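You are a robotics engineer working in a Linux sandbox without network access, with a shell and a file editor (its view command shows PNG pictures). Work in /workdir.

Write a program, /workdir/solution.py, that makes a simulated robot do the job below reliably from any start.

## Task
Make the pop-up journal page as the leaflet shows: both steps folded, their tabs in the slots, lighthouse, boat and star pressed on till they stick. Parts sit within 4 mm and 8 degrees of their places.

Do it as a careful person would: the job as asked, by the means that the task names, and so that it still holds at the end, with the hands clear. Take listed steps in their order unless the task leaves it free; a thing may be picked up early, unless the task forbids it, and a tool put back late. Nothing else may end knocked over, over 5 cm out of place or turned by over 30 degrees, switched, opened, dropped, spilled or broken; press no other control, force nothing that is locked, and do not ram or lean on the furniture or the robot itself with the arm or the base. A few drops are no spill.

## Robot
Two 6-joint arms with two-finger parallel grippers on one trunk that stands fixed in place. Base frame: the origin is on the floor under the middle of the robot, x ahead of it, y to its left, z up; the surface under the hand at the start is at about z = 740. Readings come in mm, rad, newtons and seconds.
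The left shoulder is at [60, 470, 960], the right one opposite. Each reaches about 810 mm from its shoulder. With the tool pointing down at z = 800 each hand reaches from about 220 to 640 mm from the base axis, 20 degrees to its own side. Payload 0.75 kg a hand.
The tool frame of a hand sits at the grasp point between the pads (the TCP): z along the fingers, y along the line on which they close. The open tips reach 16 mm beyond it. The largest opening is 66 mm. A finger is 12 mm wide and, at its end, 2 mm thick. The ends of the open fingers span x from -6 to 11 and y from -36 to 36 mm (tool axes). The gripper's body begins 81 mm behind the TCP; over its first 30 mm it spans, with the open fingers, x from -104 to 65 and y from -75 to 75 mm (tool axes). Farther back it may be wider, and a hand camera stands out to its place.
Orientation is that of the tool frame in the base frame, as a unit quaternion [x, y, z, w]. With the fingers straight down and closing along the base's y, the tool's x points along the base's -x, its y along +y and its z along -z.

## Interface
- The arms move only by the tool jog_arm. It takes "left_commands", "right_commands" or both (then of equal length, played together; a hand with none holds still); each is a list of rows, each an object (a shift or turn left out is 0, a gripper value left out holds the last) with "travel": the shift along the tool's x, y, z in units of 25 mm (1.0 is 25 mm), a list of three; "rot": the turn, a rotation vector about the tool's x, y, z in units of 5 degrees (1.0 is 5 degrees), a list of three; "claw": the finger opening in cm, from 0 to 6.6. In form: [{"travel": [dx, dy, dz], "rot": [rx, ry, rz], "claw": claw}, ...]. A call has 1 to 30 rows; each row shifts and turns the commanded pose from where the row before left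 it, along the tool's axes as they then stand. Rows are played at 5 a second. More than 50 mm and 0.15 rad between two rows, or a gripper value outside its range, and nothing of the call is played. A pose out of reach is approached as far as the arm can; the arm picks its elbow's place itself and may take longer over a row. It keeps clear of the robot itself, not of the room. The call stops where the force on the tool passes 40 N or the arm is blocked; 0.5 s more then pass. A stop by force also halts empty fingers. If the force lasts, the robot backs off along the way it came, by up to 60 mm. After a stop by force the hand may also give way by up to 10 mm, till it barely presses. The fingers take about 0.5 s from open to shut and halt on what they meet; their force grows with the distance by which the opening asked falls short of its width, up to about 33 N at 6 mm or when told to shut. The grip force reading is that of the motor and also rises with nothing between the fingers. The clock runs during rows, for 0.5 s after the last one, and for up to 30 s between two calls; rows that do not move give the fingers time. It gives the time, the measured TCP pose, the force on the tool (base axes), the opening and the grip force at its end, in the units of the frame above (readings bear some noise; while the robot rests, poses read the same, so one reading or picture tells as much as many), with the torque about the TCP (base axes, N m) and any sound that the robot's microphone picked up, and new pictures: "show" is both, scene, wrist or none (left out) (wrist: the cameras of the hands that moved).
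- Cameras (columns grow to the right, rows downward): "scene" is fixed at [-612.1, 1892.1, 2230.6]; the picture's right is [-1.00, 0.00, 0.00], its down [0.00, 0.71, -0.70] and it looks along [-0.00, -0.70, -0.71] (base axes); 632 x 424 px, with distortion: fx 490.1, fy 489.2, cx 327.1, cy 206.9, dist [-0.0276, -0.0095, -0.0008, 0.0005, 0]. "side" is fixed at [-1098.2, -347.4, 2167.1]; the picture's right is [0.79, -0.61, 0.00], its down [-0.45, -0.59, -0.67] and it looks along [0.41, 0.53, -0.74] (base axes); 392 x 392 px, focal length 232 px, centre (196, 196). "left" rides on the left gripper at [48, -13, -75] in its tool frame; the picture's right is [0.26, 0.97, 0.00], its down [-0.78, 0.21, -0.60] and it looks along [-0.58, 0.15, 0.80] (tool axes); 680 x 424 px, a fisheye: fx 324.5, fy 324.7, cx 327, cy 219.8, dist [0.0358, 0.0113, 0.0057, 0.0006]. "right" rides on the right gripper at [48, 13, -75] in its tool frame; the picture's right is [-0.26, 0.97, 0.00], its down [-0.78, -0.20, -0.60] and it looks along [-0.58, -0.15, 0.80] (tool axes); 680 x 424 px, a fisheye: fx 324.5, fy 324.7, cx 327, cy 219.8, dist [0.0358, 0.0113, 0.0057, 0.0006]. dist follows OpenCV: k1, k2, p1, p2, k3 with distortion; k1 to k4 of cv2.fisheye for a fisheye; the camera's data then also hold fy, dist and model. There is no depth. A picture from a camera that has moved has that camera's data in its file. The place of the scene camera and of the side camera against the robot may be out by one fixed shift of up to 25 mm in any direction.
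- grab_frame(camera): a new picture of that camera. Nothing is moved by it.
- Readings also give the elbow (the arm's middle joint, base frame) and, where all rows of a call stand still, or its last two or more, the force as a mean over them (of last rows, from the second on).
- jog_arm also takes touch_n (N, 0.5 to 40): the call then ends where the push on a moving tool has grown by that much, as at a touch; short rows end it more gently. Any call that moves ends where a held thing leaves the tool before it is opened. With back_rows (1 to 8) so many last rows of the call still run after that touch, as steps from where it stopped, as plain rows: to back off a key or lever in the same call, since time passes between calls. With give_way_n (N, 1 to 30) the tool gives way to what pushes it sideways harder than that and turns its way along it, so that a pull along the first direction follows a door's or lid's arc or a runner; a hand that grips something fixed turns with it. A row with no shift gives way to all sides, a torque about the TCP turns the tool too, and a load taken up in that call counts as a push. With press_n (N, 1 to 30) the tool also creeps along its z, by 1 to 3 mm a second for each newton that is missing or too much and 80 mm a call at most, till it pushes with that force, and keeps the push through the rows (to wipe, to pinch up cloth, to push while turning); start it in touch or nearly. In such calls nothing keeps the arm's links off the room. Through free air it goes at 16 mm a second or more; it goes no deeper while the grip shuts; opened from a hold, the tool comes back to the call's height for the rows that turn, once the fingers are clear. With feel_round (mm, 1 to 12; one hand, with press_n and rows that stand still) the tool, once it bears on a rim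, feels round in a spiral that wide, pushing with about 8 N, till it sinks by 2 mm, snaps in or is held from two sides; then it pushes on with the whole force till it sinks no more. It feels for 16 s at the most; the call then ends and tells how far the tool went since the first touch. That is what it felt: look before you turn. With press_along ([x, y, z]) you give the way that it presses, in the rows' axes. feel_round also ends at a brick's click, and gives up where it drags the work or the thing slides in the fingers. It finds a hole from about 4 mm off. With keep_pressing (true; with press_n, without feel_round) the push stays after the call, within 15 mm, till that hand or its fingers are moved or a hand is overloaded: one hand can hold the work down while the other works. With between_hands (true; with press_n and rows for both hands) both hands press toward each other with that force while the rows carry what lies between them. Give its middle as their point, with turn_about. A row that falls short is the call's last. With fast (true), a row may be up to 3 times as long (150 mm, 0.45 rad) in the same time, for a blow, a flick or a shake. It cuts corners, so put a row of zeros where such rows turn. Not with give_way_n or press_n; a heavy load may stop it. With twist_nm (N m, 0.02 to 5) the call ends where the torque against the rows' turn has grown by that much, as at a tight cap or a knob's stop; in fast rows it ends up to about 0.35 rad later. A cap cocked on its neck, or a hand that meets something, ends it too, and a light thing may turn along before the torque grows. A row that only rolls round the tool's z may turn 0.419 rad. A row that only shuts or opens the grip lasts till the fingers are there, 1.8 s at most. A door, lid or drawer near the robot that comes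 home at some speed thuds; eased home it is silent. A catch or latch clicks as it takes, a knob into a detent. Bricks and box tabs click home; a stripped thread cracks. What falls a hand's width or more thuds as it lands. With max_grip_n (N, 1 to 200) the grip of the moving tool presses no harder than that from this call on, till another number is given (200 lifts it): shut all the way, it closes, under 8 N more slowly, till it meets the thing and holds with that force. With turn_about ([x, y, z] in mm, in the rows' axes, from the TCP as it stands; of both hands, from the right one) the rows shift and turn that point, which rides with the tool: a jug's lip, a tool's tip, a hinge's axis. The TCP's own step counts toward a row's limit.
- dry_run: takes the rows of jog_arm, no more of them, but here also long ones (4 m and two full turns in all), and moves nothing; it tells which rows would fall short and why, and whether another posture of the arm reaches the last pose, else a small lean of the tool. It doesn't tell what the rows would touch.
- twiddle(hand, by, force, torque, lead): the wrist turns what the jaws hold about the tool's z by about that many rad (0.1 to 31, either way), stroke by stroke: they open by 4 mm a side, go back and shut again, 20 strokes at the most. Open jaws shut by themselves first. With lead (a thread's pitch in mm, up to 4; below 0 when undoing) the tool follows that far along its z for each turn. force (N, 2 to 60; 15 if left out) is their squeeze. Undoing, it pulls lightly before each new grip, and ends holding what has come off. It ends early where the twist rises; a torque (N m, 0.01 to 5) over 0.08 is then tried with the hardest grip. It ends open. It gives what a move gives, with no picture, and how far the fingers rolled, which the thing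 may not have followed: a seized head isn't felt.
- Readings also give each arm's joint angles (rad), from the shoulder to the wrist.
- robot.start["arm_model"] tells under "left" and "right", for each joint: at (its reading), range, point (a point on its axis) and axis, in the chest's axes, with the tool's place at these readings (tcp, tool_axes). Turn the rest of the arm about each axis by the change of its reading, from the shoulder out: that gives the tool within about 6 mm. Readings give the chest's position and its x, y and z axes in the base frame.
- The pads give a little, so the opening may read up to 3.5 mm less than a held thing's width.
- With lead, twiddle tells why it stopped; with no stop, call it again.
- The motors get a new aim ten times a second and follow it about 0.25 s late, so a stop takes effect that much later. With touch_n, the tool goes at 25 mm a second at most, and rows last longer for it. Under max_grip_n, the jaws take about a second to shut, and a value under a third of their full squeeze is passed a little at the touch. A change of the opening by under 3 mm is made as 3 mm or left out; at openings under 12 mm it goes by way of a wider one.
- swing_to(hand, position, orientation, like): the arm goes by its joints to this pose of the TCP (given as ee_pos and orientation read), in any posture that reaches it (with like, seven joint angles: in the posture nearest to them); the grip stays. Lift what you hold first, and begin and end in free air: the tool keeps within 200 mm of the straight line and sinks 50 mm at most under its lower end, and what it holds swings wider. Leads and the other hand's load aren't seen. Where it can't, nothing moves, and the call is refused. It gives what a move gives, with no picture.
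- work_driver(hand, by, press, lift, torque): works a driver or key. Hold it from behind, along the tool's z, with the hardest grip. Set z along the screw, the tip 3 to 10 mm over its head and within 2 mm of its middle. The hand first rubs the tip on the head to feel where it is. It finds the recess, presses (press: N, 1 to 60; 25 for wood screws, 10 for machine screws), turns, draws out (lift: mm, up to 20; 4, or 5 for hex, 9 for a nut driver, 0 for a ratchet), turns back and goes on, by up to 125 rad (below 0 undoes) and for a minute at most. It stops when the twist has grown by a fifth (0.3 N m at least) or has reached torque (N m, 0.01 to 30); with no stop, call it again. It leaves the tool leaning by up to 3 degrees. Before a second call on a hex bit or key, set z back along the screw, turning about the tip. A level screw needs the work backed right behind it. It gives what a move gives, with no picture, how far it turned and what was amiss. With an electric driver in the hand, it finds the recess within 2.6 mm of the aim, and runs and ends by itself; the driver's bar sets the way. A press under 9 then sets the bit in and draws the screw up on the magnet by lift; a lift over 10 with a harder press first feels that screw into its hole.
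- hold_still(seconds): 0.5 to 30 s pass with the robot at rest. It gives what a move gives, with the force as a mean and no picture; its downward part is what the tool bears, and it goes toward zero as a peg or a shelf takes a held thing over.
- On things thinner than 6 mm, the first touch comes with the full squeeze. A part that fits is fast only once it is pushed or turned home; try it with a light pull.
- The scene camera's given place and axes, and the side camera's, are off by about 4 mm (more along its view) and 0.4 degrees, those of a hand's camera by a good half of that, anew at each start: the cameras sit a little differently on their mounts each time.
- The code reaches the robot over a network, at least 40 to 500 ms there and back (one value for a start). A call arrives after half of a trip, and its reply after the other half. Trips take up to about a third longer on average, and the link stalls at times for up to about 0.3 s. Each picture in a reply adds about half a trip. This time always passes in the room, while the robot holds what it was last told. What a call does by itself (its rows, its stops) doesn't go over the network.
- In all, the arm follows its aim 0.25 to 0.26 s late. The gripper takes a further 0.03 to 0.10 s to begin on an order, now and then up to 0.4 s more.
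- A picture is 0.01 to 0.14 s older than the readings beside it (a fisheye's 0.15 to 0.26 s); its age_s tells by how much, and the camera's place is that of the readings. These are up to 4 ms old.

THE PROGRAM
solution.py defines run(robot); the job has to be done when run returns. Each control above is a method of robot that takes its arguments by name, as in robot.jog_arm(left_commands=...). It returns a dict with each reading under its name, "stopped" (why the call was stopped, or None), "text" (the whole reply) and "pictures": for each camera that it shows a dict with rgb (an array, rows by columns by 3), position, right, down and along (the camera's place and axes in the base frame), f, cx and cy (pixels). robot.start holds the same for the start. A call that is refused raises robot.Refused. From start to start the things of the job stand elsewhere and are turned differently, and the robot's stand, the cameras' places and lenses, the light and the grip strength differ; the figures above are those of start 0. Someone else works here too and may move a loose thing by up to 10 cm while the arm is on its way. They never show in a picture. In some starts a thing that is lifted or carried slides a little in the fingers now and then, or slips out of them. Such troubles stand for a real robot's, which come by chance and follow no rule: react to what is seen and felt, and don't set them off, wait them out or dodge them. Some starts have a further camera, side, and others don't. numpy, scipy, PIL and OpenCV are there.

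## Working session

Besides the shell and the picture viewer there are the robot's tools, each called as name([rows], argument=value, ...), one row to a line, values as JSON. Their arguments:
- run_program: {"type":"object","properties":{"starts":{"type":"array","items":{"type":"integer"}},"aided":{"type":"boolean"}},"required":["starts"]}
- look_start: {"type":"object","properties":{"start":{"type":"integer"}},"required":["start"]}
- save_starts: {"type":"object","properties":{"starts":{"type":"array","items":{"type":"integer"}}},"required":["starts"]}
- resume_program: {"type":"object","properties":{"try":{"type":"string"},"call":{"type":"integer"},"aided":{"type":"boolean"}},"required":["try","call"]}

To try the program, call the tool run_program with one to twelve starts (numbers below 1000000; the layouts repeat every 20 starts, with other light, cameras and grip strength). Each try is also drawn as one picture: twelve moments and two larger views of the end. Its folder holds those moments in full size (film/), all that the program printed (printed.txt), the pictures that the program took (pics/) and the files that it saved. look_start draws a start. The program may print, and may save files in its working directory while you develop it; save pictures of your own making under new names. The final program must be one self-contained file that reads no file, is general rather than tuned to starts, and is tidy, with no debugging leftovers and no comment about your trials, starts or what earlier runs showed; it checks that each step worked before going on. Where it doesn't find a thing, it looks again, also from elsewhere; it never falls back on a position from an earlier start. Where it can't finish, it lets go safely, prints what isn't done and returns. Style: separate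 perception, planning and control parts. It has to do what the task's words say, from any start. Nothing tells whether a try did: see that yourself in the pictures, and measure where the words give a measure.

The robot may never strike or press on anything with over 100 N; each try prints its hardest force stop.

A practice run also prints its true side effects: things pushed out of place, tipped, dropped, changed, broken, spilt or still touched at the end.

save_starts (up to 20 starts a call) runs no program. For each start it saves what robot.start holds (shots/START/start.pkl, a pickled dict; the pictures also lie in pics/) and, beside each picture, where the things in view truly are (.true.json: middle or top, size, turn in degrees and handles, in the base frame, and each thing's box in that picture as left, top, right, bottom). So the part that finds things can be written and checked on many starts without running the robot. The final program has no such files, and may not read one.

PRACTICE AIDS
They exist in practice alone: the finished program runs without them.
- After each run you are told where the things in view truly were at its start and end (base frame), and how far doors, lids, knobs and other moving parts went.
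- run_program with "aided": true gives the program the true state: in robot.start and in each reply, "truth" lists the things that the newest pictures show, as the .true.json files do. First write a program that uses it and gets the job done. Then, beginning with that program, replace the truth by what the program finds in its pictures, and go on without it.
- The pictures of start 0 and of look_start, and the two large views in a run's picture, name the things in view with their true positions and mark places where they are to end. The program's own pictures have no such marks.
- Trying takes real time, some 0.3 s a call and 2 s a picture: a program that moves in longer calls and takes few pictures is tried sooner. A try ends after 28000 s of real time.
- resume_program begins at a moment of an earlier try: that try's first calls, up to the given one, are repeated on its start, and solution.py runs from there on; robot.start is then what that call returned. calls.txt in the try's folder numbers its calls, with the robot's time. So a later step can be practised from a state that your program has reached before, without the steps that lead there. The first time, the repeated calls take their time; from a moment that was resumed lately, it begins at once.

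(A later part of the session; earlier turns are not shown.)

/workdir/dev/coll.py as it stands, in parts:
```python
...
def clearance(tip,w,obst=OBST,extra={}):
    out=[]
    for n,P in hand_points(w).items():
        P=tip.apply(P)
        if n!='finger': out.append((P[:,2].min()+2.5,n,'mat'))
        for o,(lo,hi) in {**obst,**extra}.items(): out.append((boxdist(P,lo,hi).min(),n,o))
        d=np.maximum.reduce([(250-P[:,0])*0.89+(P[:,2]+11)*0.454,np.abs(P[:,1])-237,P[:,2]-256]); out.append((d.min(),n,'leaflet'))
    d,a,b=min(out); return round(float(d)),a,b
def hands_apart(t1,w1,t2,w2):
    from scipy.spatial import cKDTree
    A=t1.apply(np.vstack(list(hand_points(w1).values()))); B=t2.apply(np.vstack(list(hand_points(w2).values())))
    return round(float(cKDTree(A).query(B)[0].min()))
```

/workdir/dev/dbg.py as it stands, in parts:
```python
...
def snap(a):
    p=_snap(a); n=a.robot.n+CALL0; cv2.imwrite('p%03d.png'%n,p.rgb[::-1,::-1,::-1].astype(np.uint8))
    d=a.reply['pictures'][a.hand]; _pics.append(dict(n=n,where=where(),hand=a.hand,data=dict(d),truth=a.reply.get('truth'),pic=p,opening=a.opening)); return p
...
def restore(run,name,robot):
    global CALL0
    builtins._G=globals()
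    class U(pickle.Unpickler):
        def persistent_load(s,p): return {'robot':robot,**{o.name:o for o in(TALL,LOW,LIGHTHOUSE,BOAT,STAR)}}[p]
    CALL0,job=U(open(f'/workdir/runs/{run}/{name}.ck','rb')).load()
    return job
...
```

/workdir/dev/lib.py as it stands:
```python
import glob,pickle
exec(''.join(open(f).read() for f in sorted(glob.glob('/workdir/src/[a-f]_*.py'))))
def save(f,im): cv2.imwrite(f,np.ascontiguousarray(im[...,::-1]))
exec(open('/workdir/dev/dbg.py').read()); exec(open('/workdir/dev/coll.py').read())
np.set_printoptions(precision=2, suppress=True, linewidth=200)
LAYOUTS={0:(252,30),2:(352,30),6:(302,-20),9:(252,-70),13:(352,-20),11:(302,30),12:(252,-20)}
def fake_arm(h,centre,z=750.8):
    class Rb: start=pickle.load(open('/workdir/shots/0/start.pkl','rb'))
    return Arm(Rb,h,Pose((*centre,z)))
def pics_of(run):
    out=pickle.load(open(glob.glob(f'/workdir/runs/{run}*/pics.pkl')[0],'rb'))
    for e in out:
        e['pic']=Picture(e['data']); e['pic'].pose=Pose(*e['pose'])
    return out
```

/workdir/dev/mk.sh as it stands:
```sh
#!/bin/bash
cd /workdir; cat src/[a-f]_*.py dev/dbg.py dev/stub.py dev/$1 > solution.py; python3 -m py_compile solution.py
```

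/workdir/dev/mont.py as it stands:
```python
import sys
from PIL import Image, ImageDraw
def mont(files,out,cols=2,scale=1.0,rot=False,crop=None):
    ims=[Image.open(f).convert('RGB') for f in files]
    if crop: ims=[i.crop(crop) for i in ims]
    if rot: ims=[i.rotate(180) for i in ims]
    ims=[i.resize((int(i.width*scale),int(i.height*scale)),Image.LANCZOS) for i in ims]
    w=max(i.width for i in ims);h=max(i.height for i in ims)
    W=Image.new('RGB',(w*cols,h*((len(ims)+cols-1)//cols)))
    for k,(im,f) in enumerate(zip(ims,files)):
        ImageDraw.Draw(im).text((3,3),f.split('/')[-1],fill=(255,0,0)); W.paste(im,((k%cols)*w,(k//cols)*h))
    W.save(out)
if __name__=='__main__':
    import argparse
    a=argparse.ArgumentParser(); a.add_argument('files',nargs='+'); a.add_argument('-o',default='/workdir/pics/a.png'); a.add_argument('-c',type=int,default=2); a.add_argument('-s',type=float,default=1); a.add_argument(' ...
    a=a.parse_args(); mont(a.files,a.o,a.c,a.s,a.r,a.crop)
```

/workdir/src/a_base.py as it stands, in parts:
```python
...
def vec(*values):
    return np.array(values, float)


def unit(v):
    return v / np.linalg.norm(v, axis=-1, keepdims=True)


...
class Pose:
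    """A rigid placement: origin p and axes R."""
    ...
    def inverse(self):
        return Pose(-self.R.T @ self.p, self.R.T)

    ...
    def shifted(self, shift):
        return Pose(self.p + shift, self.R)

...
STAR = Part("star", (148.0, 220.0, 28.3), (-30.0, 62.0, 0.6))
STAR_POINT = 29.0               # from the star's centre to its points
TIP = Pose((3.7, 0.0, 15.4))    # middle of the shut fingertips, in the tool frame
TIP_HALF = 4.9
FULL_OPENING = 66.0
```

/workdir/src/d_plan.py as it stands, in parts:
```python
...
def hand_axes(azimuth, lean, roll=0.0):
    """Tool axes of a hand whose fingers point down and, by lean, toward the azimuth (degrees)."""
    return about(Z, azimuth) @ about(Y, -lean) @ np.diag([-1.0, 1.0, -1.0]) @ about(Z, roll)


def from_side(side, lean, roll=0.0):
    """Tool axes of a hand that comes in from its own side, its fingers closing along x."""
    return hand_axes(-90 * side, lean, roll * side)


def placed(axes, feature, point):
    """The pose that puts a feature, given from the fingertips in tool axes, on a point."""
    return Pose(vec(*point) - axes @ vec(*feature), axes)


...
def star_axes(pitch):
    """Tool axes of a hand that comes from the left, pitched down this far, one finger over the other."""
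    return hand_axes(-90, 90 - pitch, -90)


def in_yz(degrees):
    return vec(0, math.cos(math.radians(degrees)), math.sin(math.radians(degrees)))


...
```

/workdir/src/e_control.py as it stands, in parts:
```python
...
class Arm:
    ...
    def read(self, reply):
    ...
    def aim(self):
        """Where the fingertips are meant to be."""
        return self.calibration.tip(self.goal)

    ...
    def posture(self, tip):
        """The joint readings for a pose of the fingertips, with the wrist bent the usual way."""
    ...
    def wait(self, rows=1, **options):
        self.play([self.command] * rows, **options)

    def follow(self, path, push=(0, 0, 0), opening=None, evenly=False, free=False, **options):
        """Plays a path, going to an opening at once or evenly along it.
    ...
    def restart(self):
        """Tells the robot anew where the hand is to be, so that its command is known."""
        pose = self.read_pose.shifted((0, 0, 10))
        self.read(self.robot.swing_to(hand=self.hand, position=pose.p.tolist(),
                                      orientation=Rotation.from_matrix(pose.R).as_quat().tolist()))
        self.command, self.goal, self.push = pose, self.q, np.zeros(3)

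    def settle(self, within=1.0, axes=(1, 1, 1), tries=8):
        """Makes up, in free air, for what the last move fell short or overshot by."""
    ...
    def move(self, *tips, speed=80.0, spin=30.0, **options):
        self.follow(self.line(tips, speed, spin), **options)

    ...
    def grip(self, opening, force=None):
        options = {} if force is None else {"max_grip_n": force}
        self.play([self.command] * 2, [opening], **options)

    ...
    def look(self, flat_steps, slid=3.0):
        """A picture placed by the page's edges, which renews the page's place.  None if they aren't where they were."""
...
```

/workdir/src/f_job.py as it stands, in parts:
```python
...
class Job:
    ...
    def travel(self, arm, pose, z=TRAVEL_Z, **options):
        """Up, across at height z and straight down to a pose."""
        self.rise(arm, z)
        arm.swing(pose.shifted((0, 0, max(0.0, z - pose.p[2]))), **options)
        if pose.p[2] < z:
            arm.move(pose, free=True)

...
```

View /workdir/pics/a.png

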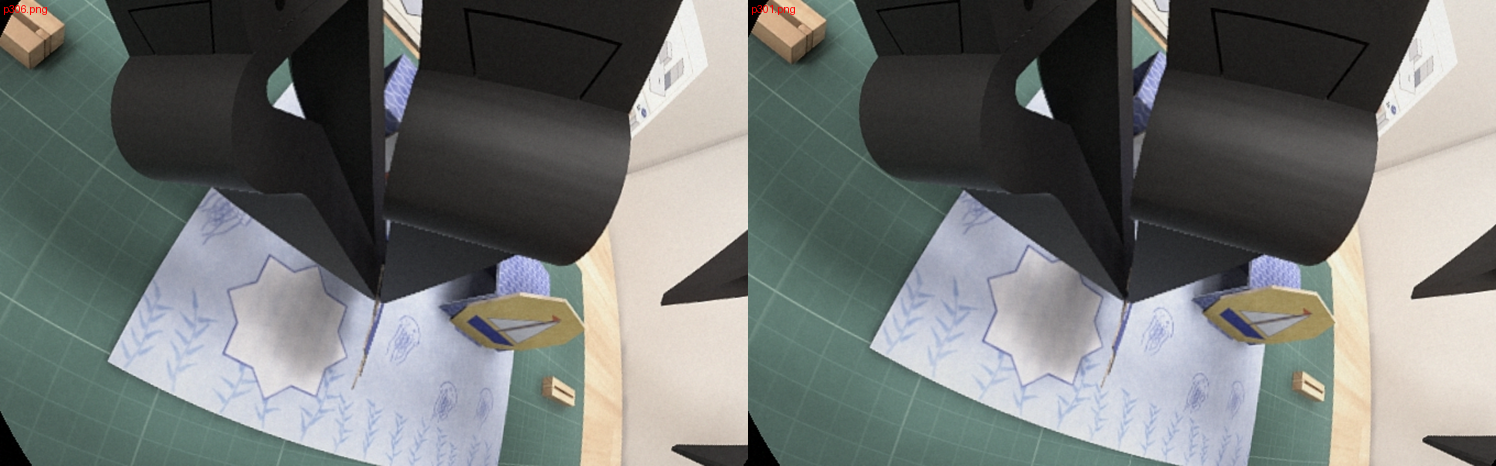

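```bash
cd /workdir && cat > dev/g4.py <<'E'
def body(robot):
    job=restore('044_start0','take_star',robot)
    WATCH[0]=STAR
    self=job
    arm, foot = self.arms[1], vec(*STAR.place) - STAR_POINT * Y
    arm.read(robot.start); arm.restart()
    def pinched(pitch,tilt,w,depth=8.6):
        return placed(star_axes(pitch), (0, -w / 2, 0), foot + (2 * STAR_POINT-depth) * in_yz(tilt)+0.6*in_yz(tilt+90))
    hover = pinched(43,50,1).shifted((0, 0, 12))
    arm.move(hover.shifted((20, 150, 55)), hover.shifted((0, 0, 25)), hover, free=True)
    arm.settle()
    o=arm.partner
    self.travel(o, Pose((-15, -50, 115), from_side(-1, 15)), opening=FULL_OPENING)
    o.look(self.flat,10); arm.look(self.flat,10)
    arm.move(hover); arm.settle()
    arm.move(pinched(43,48,1),speed=15)
    arm.grip(0,3)
    for t in (40,30,20,12,6):
        arm.move(pinched(43,t,max(1,8.6*math.sin(math.radians(43-t))+1)),speed=15,push=(0,0,-0.5))
    o.snap()
    for p,t,w in ((55,4,7.5),(68,2.5,8.3),(80,1,8.6),(90,0,8.6)):
        arm.move(pinched(p,t,w),speed=15,spin=15,push=(0,0,-2))
    o.snap()
    arm.follow([arm.goal] * 3, push=(0, 0, -12)); arm.wait(5)
    arm.move(arm.aim.shifted((0,6,0)),speed=30,opening=20.6,push=(0,0,-12))
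    arm.move(arm.aim.shifted((0,0,20)),speed=20)
    o.snap()
E
dev/mk.sh g4.py
```

```text
(no output)
```

resume_program(try="044_start0", call=292, aided=true)

```text
start 0: the program ran to its end; ended at 603 s after 30 calls; force stops 0; side effects: none; picture: runs/048_start0/film.png
truly, at the start (base frame, mm): gummed lighthouse cutout middle [302.0, 250.0, 796.0], turned -90.0 degrees; gummed boat cutout middle [300.0, -190.0, 783.0], turned -90.0 degrees; gummed paper star middle [400.0, 250.0, 779.0], turned -90.0 degrees; pop-up page low step back middle [341.0, -22.0, 750.0], turned to 0.1 degrees (shut 90.0, open 0.0); pop-up page middle [252.0, 30.0, 750.0], turned -90.0 degrees; pop-up page low step top middle [386.0, -22.0, 750.0], turned to 0.0 degrees (shut 90.0, open 0.0); pop-up project board middle [330.0, 30.0, 759.0], turned -90.0 degrees; pop-up page tall step back middle [348.0, 88.0, 750.0], turned to 0.1 degrees (shut 90.0, open 0.0); pop-up page low step face middle [431.0, -22.0, 750.0], turned to 0.0 degrees (shut 90.0, open 0.0); pop-up page tall step top middle [393.0, 88.0, 750.0], turned to 0.0 degrees (shut 90.0, open 0.0); pop-up page tall step face middle [438.0, 88.0, 750.0], turned to 0.0 degrees (shut 90.0, open 0.0); cotton cloth middle [498.0, 569.0, 759.0], its own corners [[570.0, 681.0, 755.0], [473.0, 645.0, 741.0], [364.0, 637.0, 741.0], [544.0, 463.0, 741.0]], 31% lying open; pop-up leaflet middle [613.0, 28.0, 873.0], turned -90.0 degrees
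truly, at the end (base frame, mm): gummed lighthouse cutout middle [331.0, 103.0, 798.0], turned -93.0 degrees; gummed boat cutout middle [310.0, -6.0, 785.0], turned -93.0 degrees; gummed paper star middle [273.0, 114.0, 752.0], turned -93.0 degrees; pop-up page tall step face middle [331.0, 103.0, 776.0], turned to 85.7 degrees (shut 90.0, open 0.0); pop-up page tall step top middle [352.0, 102.0, 802.0], turned to 95.2 degrees (shut 90.0, open 0.0); pop-up page middle [293.0, 46.0, 750.0], turned -93.0 degrees; pop-up page tall step back middle [369.0, 101.0, 776.0], turned to 84.5 degrees (shut 90.0, open 0.0); pop-up page low step top middle [338.0, -8.0, 788.0], turned to 93.3 degrees (shut 90.0, open 0.0); pop-up project board middle [331.0, 31.0, 759.0], turned -90.0 degrees; pop-up page low step face middle [311.0, -6.0, 770.0], turned to 88.1 degrees (shut 90.0, open 0.0); pop-up page low step back middle [362.0, -9.0, 769.0], turned to 85.8 degrees (shut 90.0, open 0.0); pop-up leaflet middle [613.0, 28.0, 873.0], turned -90.0 degrees
truly, parts that move: pop-up page low step back turns from 90 (shut) to 0 (open) degrees: 0.1 at the start, 0.1 to 85.9 on the way, 85.8 at the end; pop-up page low step top turns from 90 (shut) to 0 (open) degrees: 0 at the start, 0 to 93.4 on the way, 93.3 at the end; pop-up page tall step back turns from 90 (shut) to 0 (open) degrees: 0.1 at the start, 0.1 to 84.5 on the way, 84.5 at the end; pop-up page low step face turns from 90 (shut) to 0 (open) degrees: 0 at the start, 0 to 88.2 on the way, 88.1 at the end; pop-up page tall step top turns from 90 (shut) to 0 (open) degrees: 0 at the start, 0 to 95.2 on the way, 95.2 at the end; pop-up page tall step face turns from 90 (shut) to 0 (open) degrees: 0 at the start, 0 to 85.8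 on the way, 85.7 at the end
```

```bash
cd /workdir && grep -v '^#.* r \[' runs/048_start0/notes.txt | sed 's/body:[0-9]*//' | cut -c1-150
```

```text
#294  l [-27 57 50] m [2.6 -8.1 -0.4] w 0.8 pg292,30,-3 [-19.4 45 35.2] yaw 1.0 tilt 51
#295  l [-29 60 49] m [1.2 -4.5 -1.4] w 0.8 pg292,30,-3 [-20.6 49 34.2] yaw 0.0 tilt 51
#296  l [-30 63 49] m [0.3 -2 -1.4] w 0.8 pg292,30,-3 [-21.7 51.9 34.2] yaw 0.0 tilt 51
#297  l [-30 63 51] m [-0.3 -1.4 0.1] w 0.8 pg292,30,-3 [-21.7 51.9 35.2] yaw 0.0 tilt 51
#298  l [-31 65 50] m [-1.3 0.4 -0.4] w 0.8 pg292,30,-3 [-22.9 53.9 35.2] yaw 0.0 tilt 51
 look 85 page moved [-3.5 0.1 0.1] [-0.5] fit off [-0.5 -0.7 -0.3] [0.1 -0.1 -0 ]
#302  l [-31 65 51] m [-1.1 0.8 0.1] w 0.8 pg292,30,-3 [-22.9 54.9 35.2] yaw 0.0 tilt 51
 look 0 page moved [0 0 0] [0] fit off [0 0 0] [0 0 0]
#303  l [-30 65 51] m [-0.1 0.2 0.8] w 0.8 pg292,30,-3 [-21.9 53.9 36.2] yaw 1.0 tilt 51
#304  l [-31 66 39] m [-1.2 0.1 1.8] w 0.8 pg292,30,-3 [-22.9 54.9 24.2] yaw 1.0 tilt 50
#305  l [-31 66 39] m [-1.3 0.3 1.7] w 0.8 pg292,30,-3 [-22.9 54.9 24.2] yaw 1.0 tilt 50
#306  l [-31 72 33] m [-0.8 1.3 0.3] w 0.8 pg292,30,-3 [-22.1 58.9 20.2] yaw 0.0 tilt 43
#307  l [-31 77 26] m [-1.2 0.2 0.9] w 0.8 pg292,30,-3 [-23.2 60.9 16.2] yaw 0.0 tilt 33
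#308  l [-32 81 18] m [-2.1 0 1.1] w 0.8 pg292,30,-3 [-23.3 62.9 12.2] yaw 0.0 tilt 23
#309  l [-32 83 10] m [-1.6 0.4 0.1] w 0.8 pg292,31,-3 [-23.4 63.9 8.2] yaw 0.0 tilt 1
#310  l [-31 83 7] m [-0.6 -0.8 3.2] w 0.8 pg294,31,-3 [-24.4 63.8 5.2] yaw 0.0 tilt 6
#313  l [-30 82 9] m [0.3 -3.6 6.3] w 0.8 pg294,31,-3 [-23.3 61.9 7.2] yaw 0.0 tilt 6
#314  l [-29 80 9] m [0.6 -6.6 7.2] w 0.8 pg294,31,-3 [-23.2 60.9 7.2] yaw 0.0 tilt 6
#315  l [-29 78 9] m [0.6 -8.9 7.8] w 0.8 pg294,31,-3 [-23.1 58.9 8.2] yaw 0.0 tilt 6
#316  l [-29 78 8] m [0.6 -8.6 7.1] w 0.8 pg294,33,-3 [-23 56.9 8.2] yaw 0.0 tilt 6
#318  l [-30 79 6] m [-0 -7.9 4.6] w 0.8 pg294,33,-3 [-24.1 57.8 8.2] yaw 0.0 tilt 6
#319  l [-31 80 3] m [-0.9 -6.9 2.2] w 0.8 pg293,34,-3 [-23.1 57.9 8.2] yaw 0.0 tilt 6
#320  l [-33 94 1] m [-3 1.1 0.1] w 20.8 pg294,46,-3 [-24.4 63.8 5.2] yaw 0.0 tilt 0
#321  l [-29 91 25] m [1.3 -1.8 3.4] w 20.8 pg293,46,-3 [-23.5 66.9 1.2] yaw 0.0 tilt 1
```

```bash
cd /workdir && ls runs/048_start0/p*.png runs/048_start0/film; ls runs/048_start0/p*.png | tail -3 | xargs python3 dev/mont.py -c 3 -s 3 --crop 220 160 390 330
```

```text
runs/048_start0/p301.png
runs/048_start0/p302.png
runs/048_start0/p312.png
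runs/048_start0/p317.png
runs/048_start0/p322.png

runs/048_start0/film:
00_555s.png
01_555s.png
02_555s.png
03_585s.png
04_585s.png
05_585s.png
06_585s.png
07_585s.png
08_585s.png
09_603s.png
10_603s.png
11_603s.png
```

View /workdir/pics/a.png

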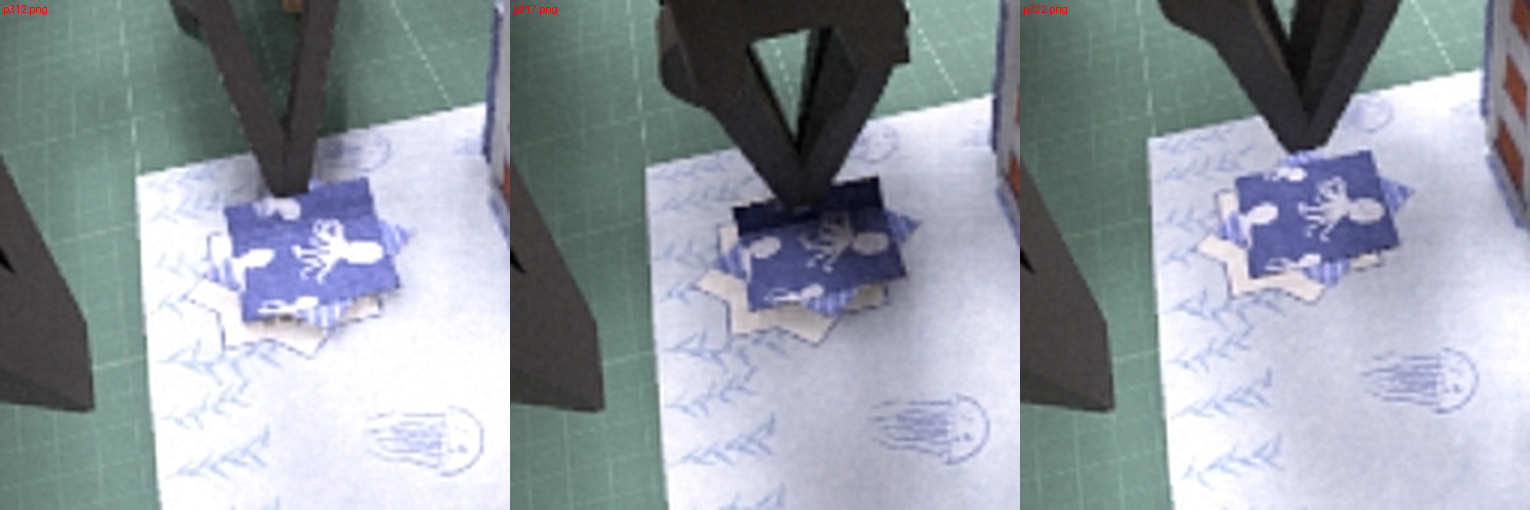

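View /workdir/runs/044_start0/film.png

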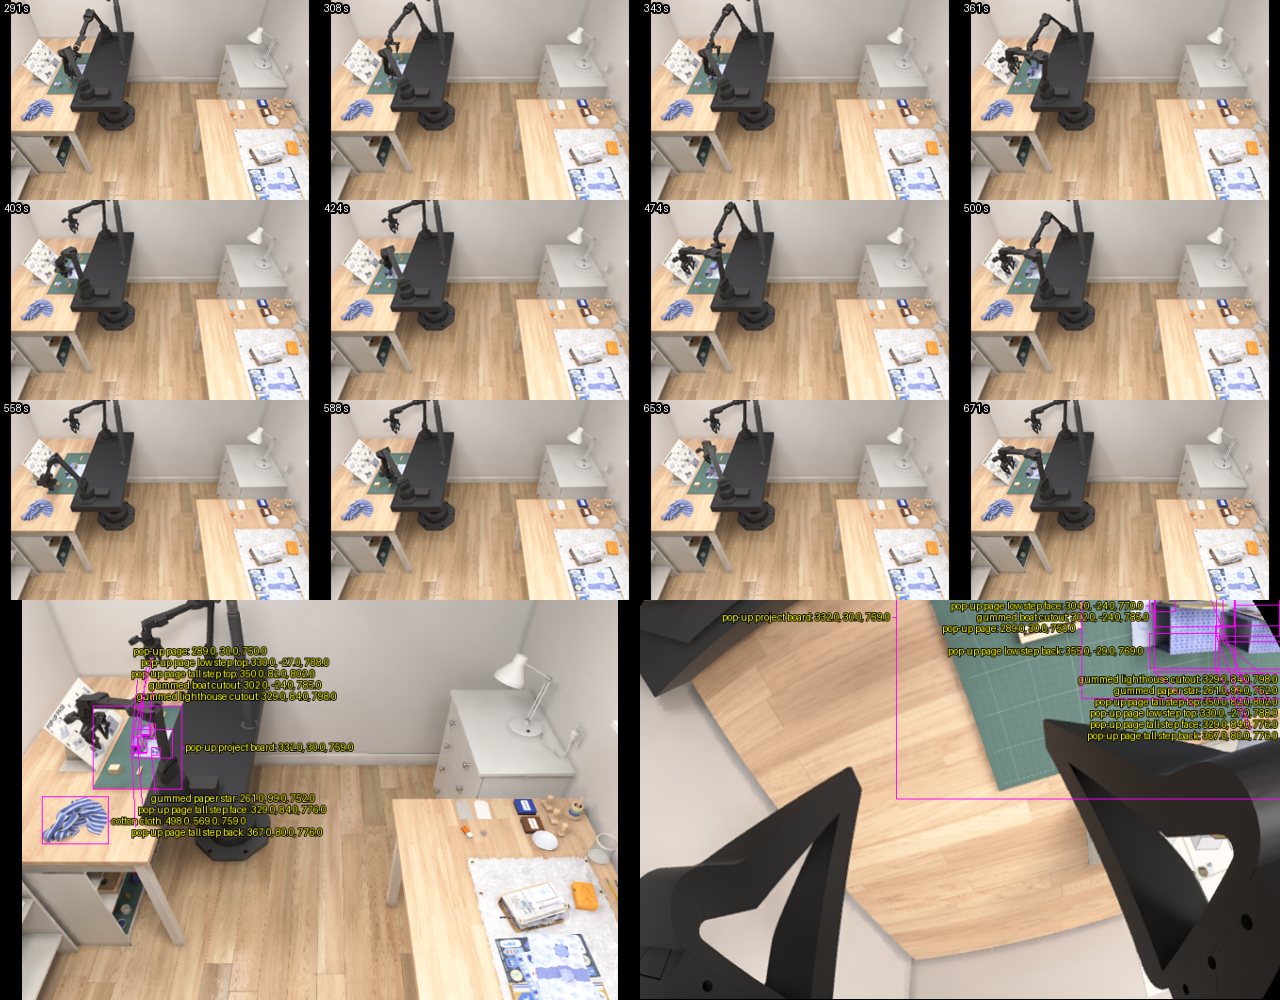

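```bash
cd /workdir && cat > /tmp/t.py <<'E'
exec(open('/workdir/dev/lib.py').read())
OB={'lh':((28,37,0),(36,79,94)),'tall':((32,24,0),(76,92,53)),'boat':((15,-86,0),(20,-18,68)),'low':((18,-88,0),(74,-16,39))}
foot=vec(*STAR.place)-STAR_POINT*Y
L=[Pose(foot+49.4*in_yz(t)+(0,0,z),star_axes(43)) for t,z in((50,10),(30,0),(9,0))]
print([clearance(p,0,OB) for p in L])
for name,p,w in [('view%s'%(k,),Pose(k[:3],hand_axes(k[3],k[4])),66) for k in ((-15,-50,115,90,15),(-30,-5,70,90,20),(-30,0,60,90,25),(-30,10,50,90,30),(-30,-10,80,90,10),(-30,0,60,100,25))]+[('pin%s'%(k,),placed(hand_axes(*k),(TIP_HALF,0,0),(-30,52,0)),0) for k in((90,30),(90,35),(100,25),(100,30),(100,35),(106,30),(106,35),(106,40))]:
    cam=p@TIP.inverse()@fake_arm('right',(286,30)).calibration.seat
    d=vec(*STAR.place)-cam.p
    ok=[fake_arm('right',(max(286,c[0]),c[1])).posture(p) is not None for c in LAYOUTS.values()]
    print(name,[hands_apart(p,w,l,0) for l in L],clearance(p,w,OB),'dist',np.linalg.norm(d).round(),'elev',np.degrees(np.arcsin(-unit(d)[2])).round(),'off axis',np.degrees(np.arccos(unit(d)@cam.R[:,2])).round(),all(ok))
E
python3 /tmp/t.py
```

```text
[(35, 'finger', 'lh'), (36, 'rail', 'mat'), (19, 'rail', 'mat')]
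view(-15, -50, 115, 90, 15) [95, 120, 136] (45, 'finger', 'boat') dist 261.0 elev 47.0 off axis 12.0 True
view(-30, -5, 70, 90, 20) [45, 69, 86] (10, 'finger', 'boat') dist 197.0 elev 45.0 off axis 12.0 True
view(-30, 0, 60, 90, 25) [47, 71, 88] (5, 'finger', 'boat') dist 187.0 elev 41.0 off axis 13.0 True
view(-30, 10, 50, 90, 30) [45, 69, 80] (4, 'finger', 'boat') dist 172.0 elev 38.0 off axis 14.0 True
view(-30, -10, 80, 90, 10) [29, 54, 72] (15, 'finger', 'boat') dist 208.0 elev 51.0 off axis 8.0 True
view(-30, 0, 60, 100, 25) [44, 69, 85] (10, 'finger', 'boat') dist 187.0 elev 41.0 off axis 12.0 True
pin(90, 30) [3, 5, 20] (4, 'rail', 'lh') dist 107.0 elev 33.0 off axis 9.0 True
pin(90, 35) [2, 15, 20] (1, 'rail', 'boat') dist 108.0 elev 28.0 off axis 9.0 True
pin(100, 25) [2, 2, 6] (-1, 'rail', 'lh') dist 107.0 elev 37.0 off axis 8.0 True
pin(100, 30) [3, 4, 18] (0, 'rail', 'lh') dist 107.0 elev 33.0 off axis 9.0 True
pin(100, 35) [1, 12, 20] (1, 'cam', 'boat') dist 108.0 elev 28.0 off axis 9.0 True
pin(106, 30) [3, 1, 16] (-2, 'cam', 'boat') dist 107.0 elev 33.0 off axis 9.0 True
pin(106, 35) [3, 11, 20] (-2, 'cam', 'boat') dist 108.0 elev 28.0 off axis 9.0 True
pin(106, 40) [6, 19, 20] (-4, 'cam', 'low') dist 108.0 elev 24.0 off axis 9.0 True
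```

```bash
cd /workdir && ls && wc -l src/* dev/* && cat src/a_base.py src/b_vision.py
```

```text
__pycache__
dev
old
pics
runs
shots
solution.py
src
start0
   172 src/a_base.py
   205 src/b_vision.py
   168 src/c_model.py
   145 src/d_plan.py
   234 src/e_control.py
   290 src/f_job.py
    16 dev/a1.py
    14 dev/a2.py
   190 dev/a3.pkl
    16 dev/a3.py
    28 dev/a4.py
    29 dev/a5.py
    18 dev/c1.py
     2 dev/c2.py
    28 dev/coll.py
    87 dev/dbg.py
    18 dev/e1.py
    15 dev/e10.py
    19 dev/e11.py
    24 dev/e12.py
    22 dev/e13.py
    16 dev/e14.py
    17 dev/e15.py
    16 dev/e16.py
    19 dev/e17.py
    14 dev/e18.py
    14 dev/e19.py
    21 dev/e2.py
    18 dev/e20.py
    22 dev/e21.py
    23 dev/e22.py
    25 dev/e3.py
    26 dev/e4.py
    23 dev/e5.py
    16 dev/e6.py
    14 dev/e7.py
    16 dev/e8.py
    21 dev/e9.py
     9 dev/f1.py
    54 dev/f2.py
    48 dev/f3.py
    53 dev/fit0.py
     3 dev/g1.py
    33 dev/g2.py
    29 dev/g3.py
    27 dev/g4.py
    29 dev/geo.py
    26 dev/kin.py
    15 dev/kin0.py
     5 dev/lg.py
    14 dev/lib.py
    54 dev/lib0.py
     6 dev/m1.py
     6 dev/m2.pkl
    29 dev/m2.py
     2 dev/mk.sh
    16 dev/mont.py
     3 dev/n.sh
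    18 dev/plot.py
    22 dev/stub.py
    10 dev/t1.py
    19 dev/t10.py
    13 dev/t11.py
    16 dev/t12.py
    14 dev/t13.py
     7 dev/t14.py
    12 dev/t2.py
    19 dev/t3.py
    13 dev/t4.py
    12 dev/t5.py
    12 dev/t6.py
     7 dev/t7.py
    14 dev/t8.py
    13 dev/t9.py
     4 dev/v.sh
     3 dev/w.sh
  2750 total
"""Makes the pop-up journal page: folds both steps, then sticks on lighthouse, boat and star.

Lengths are in mm.  Work is planned in the kit frame: its origin is the middle of the page's
top face, x runs from the page toward the flat strips, y to the left and z up.
"""
import math
import re
from dataclasses import dataclass
from itertools import zip_longest

import cv2
import numpy as np
from scipy.ndimage import gaussian_filter1d, map_coordinates
from scipy.spatial.transform import Rotation

# ======================================================================================
# Geometry
# ======================================================================================

X, Y, Z = np.eye(3)


class Trouble(Exception):
    """A step did not work out."""


def vec(*values):
    return np.array(values, float)


def unit(v):
    return v / np.linalg.norm(v, axis=-1, keepdims=True)


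def turn(rotvec):
    """Rotation matrix of a rotation vector (rad)."""
    angle = math.sqrt(rotvec[0] ** 2 + rotvec[1] ** 2 + rotvec[2] ** 2)
    if angle < 1e-12:
        return np.eye(3)
    x, y, z = rotvec / angle
    k = np.array([[0, -z, y], [z, 0, -x], [-y, x, 0]])
    return np.eye(3) + math.sin(angle) * k + (1 - math.cos(angle)) * k @ k


def about(axis, degrees):
    return turn(axis * math.radians(degrees))


def rotvec_of(matrix):
    return Rotation.from_matrix(matrix).as_rotvec()


def squared_up(matrix):
    u, _, vt = np.linalg.svd(matrix)
    return u @ vt


class Pose:
    """A rigid placement: origin p and axes R."""

    def __init__(self, p=(0, 0, 0), R=np.eye(3)):
        self.p, self.R = np.array(p, float), R

    def __matmul__(self, other):
        return Pose(self.p + self.R @ other.p, self.R @ other.R)

    def inverse(self):
        return Pose(-self.R.T @ self.p, self.R.T)

    def apply(self, points):
        return np.asarray(points, float) @ self.R.T + self.p

    def shifted(self, shift):
        return Pose(self.p + shift, self.R)

    def nudged(self, change):
        """Shifted by change[:3] and turned about its own origin by change[3:]."""
        return Pose(self.p + change[:3], turn(change[3:6]) @ self.R)

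    def minus(self, other):
        """The nudge that takes other to this pose."""
        return np.concatenate([self.p - other.p, rotvec_of(self.R @ other.R.T)])


def solve(residuals, x, steps, rounds=5):
    """Gauss-Newton with numeric slopes.  Returns the solution and its information matrix."""
    x = np.array(x, float)
    for _ in range(rounds):
        r = residuals(x)
        slopes = np.array([(residuals(x + s * e) - r) / s for s, e in zip(steps, np.eye(len(x)))]).T
        information = slopes.T @ slopes
        change = np.linalg.solve(information, slopes.T @ r)
        x -= change
        if change @ information @ change < 1e-2:
            break
    return x, information


def softened(r, scale):
    """Residuals whose squares grow only slowly beyond scale, so that strays count little."""
    return np.sign(r) * scale * np.sqrt(np.log1p((r / scale) ** 2))


# ======================================================================================
# The kit and the hand
# ======================================================================================

CARD = 1.6                      # thickness of the strips
MAT_Z = -2.5
HINGE_X, HINGE_Z = 70.0, -0.9   # the crease between the page and a strip
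PAGE_HALF = (70.0, 115.0)
SLOT_HALF = (1.85, 14.0)
TAB_HALF, TAB_LENGTH, SHOULDER_GAP = 12.5, 3.0, 2.0


@dataclass(frozen=True)
class Step:
    name: str
    y: float
    half_width: float
    height: float
    depth: float
    hold: tuple                 # x, y and lean of the hand that holds the page while this step is folded

    @property
    def side(self):
        """Sign of y at the strip's outer edge; the hand of that side folds it."""
        return 1 if self.y > 0 else -1

    @property
    def slot_x(self):
        return HINGE_X - self.depth

    @property
    def face_length(self):
        return self.height - SHOULDER_GAP

    @property
    def flat_end(self):
        return HINGE_X + self.height + self.depth + self.face_length

    def corners(self, folds):
        """The three creases and the free end on the strip's middle line, for these angles of the creases."""
        headings = np.radians(np.cumsum(folds))
        panels = vec(self.height, self.depth, self.face_length)[:, None] * np.column_stack(
            [np.cos(headings), np.zeros(3), np.sin(headings)])
        return vec(HINGE_X, self.y, HINGE_Z) + np.vstack([np.zeros(3), np.cumsum(panels, axis=0)])


TALL = Step("tall step", 58.0, 34.0, 52.0, 38.0, (6.0, -60.0, 40.0))
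LOW = Step("low step", -52.0, 36.0, 38.0, 52.0, (-5.0, 85.0, 34.0))
STEPS = (TALL, LOW)


@dataclass(frozen=True)
class Part:
    """A gummed part.  A cutout's origin is the middle of its foot, the star's is its centre."""
    name: str
    home: tuple                 # where it waits on the board
    place: tuple                # where it belongs on the page
    step: Step = None
    grip_z: float = 0.0         # how high above its foot a cutout is taken


LIGHTHOUSE = Part("lighthouse", (50.0, 220.0, -2.0), (TALL.slot_x - CARD, TALL.y, 0.0), TALL, 72.0)
BOAT = Part("boat", (48.0, -220.0, -2.0), (LOW.slot_x - CARD, LOW.y, 0.0), LOW, 57.0)
STAR = Part("star", (148.0, 220.0, 28.3), (-30.0, 62.0, 0.6))
STAR_POINT = 29.0               # from the star's centre to its points

TIP = Pose((3.7, 0.0, 15.4))    # middle of the shut fingertips, in the tool frame
TIP_HALF = 4.9
FULL_OPENING = 66.0


# ======================================================================================
# Perception
# ======================================================================================

OTHER, MAT, PAPER, WOOD, DARK = range(5)


class Picture:
    """A hand camera's picture, with its fisheye lens and each pixel's material."""

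    def __init__(self, data):
        self.rgb = np.asarray(data["rgb"]).astype(np.float32)
        self.focal = vec(data["f"], data.get("fy", data["f"]))
        self.centre = vec(data["cx"], data["cy"])
        self.dist = np.asarray(data["dist"], float)
        self.read_pose = Pose(data["position"],
                              squared_up(np.column_stack([data["right"], data["down"], data["along"]])))
        self.grey = self.rgb.mean(axis=2)
        self.material = self._materials()
        self.pose = None        # the camera in the kit frame, once known

    def _materials(self):
        """Sorts pixels by colour, judged against the green mat so that the light doesn't matter."""
        log = np.log(cv2.GaussianBlur(self.rgb, (0, 0), 1.0) + 4)
        green = log[..., 1] - 0.5 * (log[..., 0] + log[..., 2])
        cool = log[..., 2] - log[..., 0]
        level = log[..., 2]
        seed = (green > 0.09) & (cool > -0.05) & (log[..., 1] > math.log(55))
        material = np.full(green.shape, OTHER, np.uint8)
        if seed.sum() < 500:
            self.green = self.cool = self.level = np.zeros_like(green)
            return material
        mat_green = np.median(green[seed])
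        self.green, self.cool = green - mat_green, cool - np.median(cool[seed])
        self.level = level - np.median(level[seed])
        material[(self.green < -0.09) & (self.cool > -0.3) & (self.level > 0.2)] = PAPER
        material[(self.cool < -0.3) & (self.level > -0.4)] = WOOD
        material[(self.green < -0.08) & (self.level < -0.4)] = DARK
        material[(self.green > -0.07) & (self.cool > -0.2) & (self.level > -0.7)] = MAT
        return material

    def _bend(self, angle):
        a2, k = angle * angle, self.dist
        return 1 + a2 * (k[0] + a2 * (k[1] + a2 * (k[2] + a2 * k[3])))

    def project(self, points, pose=None):
        pose = pose or self.pose
        local = (np.asarray(points, float) - pose.p) @ pose.R
        radius = np.hypot(local[..., 0], local[..., 1]) + 1e-9
        angle = np.arctan2(radius, local[..., 2])
        return local[..., :2] * (angle * self._bend(angle) / radius)[..., None] * self.focal + self.centre

    def inside(self, pixels, margin=3):
        rows, columns = self.grey.shape
        u, v = pixels[..., 0], pixels[..., 1]
        return (u >= margin) & (u < columns - 1 - margin) & (v >= margin) & (v < rows - 1 - margin)

    def sample(self, image, pixels):
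        return map_coordinates(image, [pixels[..., 1], pixels[..., 0]], order=1, mode="nearest")

    def material_at(self, pixels):
        rows, columns = self.grey.shape
        u = np.clip(np.rint(pixels[..., 0]).astype(int), 0, columns - 1)
        v = np.clip(np.rint(pixels[..., 1]).astype(int), 0, rows - 1)
        return np.where(self.inside(pixels, 1), self.material[v, u], OTHER)


class Edges:
    """Points along model edges.  Seen from the camera, an edge's bright side is on its left."""

    def __init__(self):
        self.points, self.along, self.kinds = [], [], []

    def add(self, corners, kind, spacing=4.0):
        corners = np.asarray(corners, float)
        for a, b in zip(corners[:-1], corners[1:]):
            count = max(1, int(np.linalg.norm(b - a) / spacing))
            for i in range(count):
                self.points.append(a + (b - a) * (i + 0.5) / count)
                self.along.append(unit(b - a))
                self.kinds.append(kind)
        return self

    def add_flat(self, corners, z, kind, spacing=4.0):
        return self.add([(x, y, z) for x, y in corners], kind, spacing)


def kit_edges(flat_steps):
    """The edges of the page, and the slots and strips of the steps that still lie flat."""
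    edges = Edges()
    px, py = PAGE_HALF
    roots = [step.y + side * step.half_width for step in (LOW, TALL) for side in (-1, 1)]
    edges.add_flat([(px, roots[3]), (px, py), (-px, py), (-px, -py), (px, -py), (px, roots[0])], 0.0, "paper", 3.0)
    edges.add_flat([(px, roots[1]), (px, roots[2])], 0.0, "paper", 3.0)
    for step in flat_steps:
        y, w, x, end = step.y, step.half_width, step.slot_x, step.flat_end
        sx, sy = SLOT_HALF
        edges.add_flat([(x - sx, y - sy + 1), (x - sx, y + sy - 1)], 0.0, "slot", 2.0)
        edges.add_flat([(x + sx, y + sy - 1), (x + sx, y - sy + 1)], 0.0, "slot", 2.0)
        edges.add_flat([(x - 1, y + sy), (x + 1, y + sy)], 0.0, "slot", 1.0)
        edges.add_flat([(x + 1, y - sy), (x - 1, y - sy)], 0.0, "slot", 1.0)
        edges.add_flat([(px, y - w), (end, y - w), (end, y - TAB_HALF)], -0.15, "paper")
        edges.add_flat([(end, y + TAB_HALF), (end, y + w), (px, y + w)], -0.15, "paper")
    return edges


def match_edges(picture, pose, edges, reach):
    """Finds each edge point in the picture within reach px of where pose puts it.

    Returns which were found, their pixels and the edges' normals there.
    """
    points, kinds = np.array(edges.points), np.array(edges.kinds)[:, None]
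    pixels = picture.project(points, pose)
    tangent = unit(picture.project(points + 0.1 * np.array(edges.along), pose) - pixels + 1e-9)
    normal = np.column_stack([tangent[:, 1], -tangent[:, 0]])
    offsets = np.arange(-reach - 6, reach + 6.01, 0.5)
    line = pixels[:, None] + offsets[None, :, None] * normal[:, None]
    slope = gaussian_filter1d(picture.sample(picture.grey, line), 1.5, axis=1, order=1)
    material = picture.material_at(line)

    def beside(px, *wanted):
        return np.isin(np.roll(material, -int(2 * px), axis=1), wanted)

    fitting = (kinds == "paper") & beside(2.5, PAPER) & (beside(-3, MAT) | beside(-5, MAT))
    fitting |= (kinds == "slot") & beside(5, PAPER) & (reach < 5)
    fitting |= (kinds == "finger") & beside(3, PAPER, MAT, WOOD) & beside(-3, DARK)
    fitting &= (np.abs(offsets) <= reach) & picture.inside(line) & (slope > 2)
    fitting &= (slope >= np.roll(slope, 1, axis=1)) & (slope >= np.roll(slope, -1, axis=1))
    score = np.where(fitting, slope * np.exp(-0.5 * (offsets / reach) ** 2), 0)
    rows, best = np.arange(len(points)), score.argmax(axis=1)
    found = (score[rows, best] > 0) & ((points - pose.p) @ pose.R[:, 2] > 5)
    before, peak, after = slope[rows, best - 1], slope[rows, best], slope[rows, best + 1]
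    fraction = np.clip(0.5 * (before - after) / np.minimum(before - 2 * peak + after, -1e-6), -0.5, 0.5)
    return found, pixels + (offsets[best] + 0.5 * fraction)[:, None] * normal, normal


@dataclass
class Fit:
    pose: Pose
    information: np.ndarray     # of a nudge of the pose, from the picture alone
    support: int                # edge points that lie on the model


POSE_STEPS = vec(0.01, 0.01, 0.01, 1e-4, 1e-4, 1e-4)


def fit_camera(picture, guess, edges, reaches, spread):
    """Moves the camera from guess (good to about spread) till the model's edges lie on the picture's."""
    points, change = np.array(edges.points), np.zeros(6)
    for reach in reaches:
        found, pixels, normal = match_edges(picture, guess.nudged(change), edges, reach)
        scale = max(0.4, reach / 6)

        def misses(c):
            return ((picture.project(points[found], guess.nudged(c)) - pixels[found]) * normal[found]).sum(axis=1)

        change, information = solve(
            lambda c: np.concatenate([softened(misses(c), scale) / (1.5 * scale), c / spread]), change, POSE_STEPS)
    return Fit(guess.nudged(change), information - np.diag(spread ** -2.0), int((np.abs(misses(change)) < 0.7).sum()))


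def finger_edges(opening):
    """The fingers' outlines near their tips, in the tool frame."""
    edges = Edges()
    for sign in (1, -1):
        mirror = vec(1, sign, 1)
        front, back = (TIP.p + (d * TIP_HALF, opening / 2, 0) for d in (1, -1))
        outer = front + (0, 2.34, 0)
        outer_way, back_way = vec(0.204, 0.42, -1), vec(-0.356, 0.098, -1)
        for line in ([outer + 20 * outer_way, outer + 2 * outer_way], [back + 3 * back_way, back + 40 * back_way],
                     [front - (2, 0, 0), back + (2, 0, 0)]):
            edges.add((np.array(line) * mirror)[::-sign], "finger", 1.5)
    return edges


def find_kit(picture, flat_steps):
    """The page's rough pose in the frame that the picture is placed in, searched for all over the plane z = 0."""
    cell, half, pad = 5.0, 450.0, 56
    gx, gy = np.meshgrid(*[np.arange(-half, half, cell)] * 2, indexing="ij")
    ground = np.stack([gx + picture.pose.p[0], gy + picture.pose.p[1], 0 * gx], axis=-1)
    seen = picture.material_at(picture.project(ground))
    seen[(ground - picture.pose.p) @ picture.pose.R[:, 2] < 20] = OTHER
    on_mat, on_paper = (np.pad((seen == m).astype(np.float32), pad) for m in (MAT, PAPER))
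    tx, ty = np.meshgrid(*[np.arange(-pad, pad + 1) * cell] * 2, indexing="ij")
    best = (-np.inf, None)
    for yaw in range(-45, 46, 3):
        x, y, _ = np.tensordot(about(Z, -yaw), np.stack([tx, ty, 0 * tx]), 1)
        paper = (np.abs(x) < PAGE_HALF[0]) & (np.abs(y) < PAGE_HALF[1])
        for step in flat_steps:
            paper |= (x > 0) & (x < step.flat_end) & (np.abs(y - step.y) < step.half_width)
        rim = (cv2.dilate(paper.astype(np.uint8), np.ones((11, 11))) > 0) & ~paper
        score = (cv2.matchTemplate(on_mat, (2.0 * rim - 2.0 * paper).astype(np.float32), cv2.TM_CCORR)
                 + cv2.matchTemplate(on_paper, (1.0 * paper - 2.0 * rim).astype(np.float32), cv2.TM_CCORR))
        i, j = np.unravel_index(score.argmax(), score.shape)
        if score[i, j] > best[0]:
            best = (score[i, j], Pose(ground[i, j], about(Z, yaw)))
    return best[1]


def locate(picture, flat_steps):
    """Places a picture against the page without any earlier knowledge of where the page lies."""
    return fit_camera(picture, find_kit(picture, flat_steps).inverse() @ picture.pose, kit_edges(flat_steps),
                      (40, 28, 18, 10, 6, 4, 2.5), vec(20, 20, 15, 0.08, 0.08, 0.08))
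```

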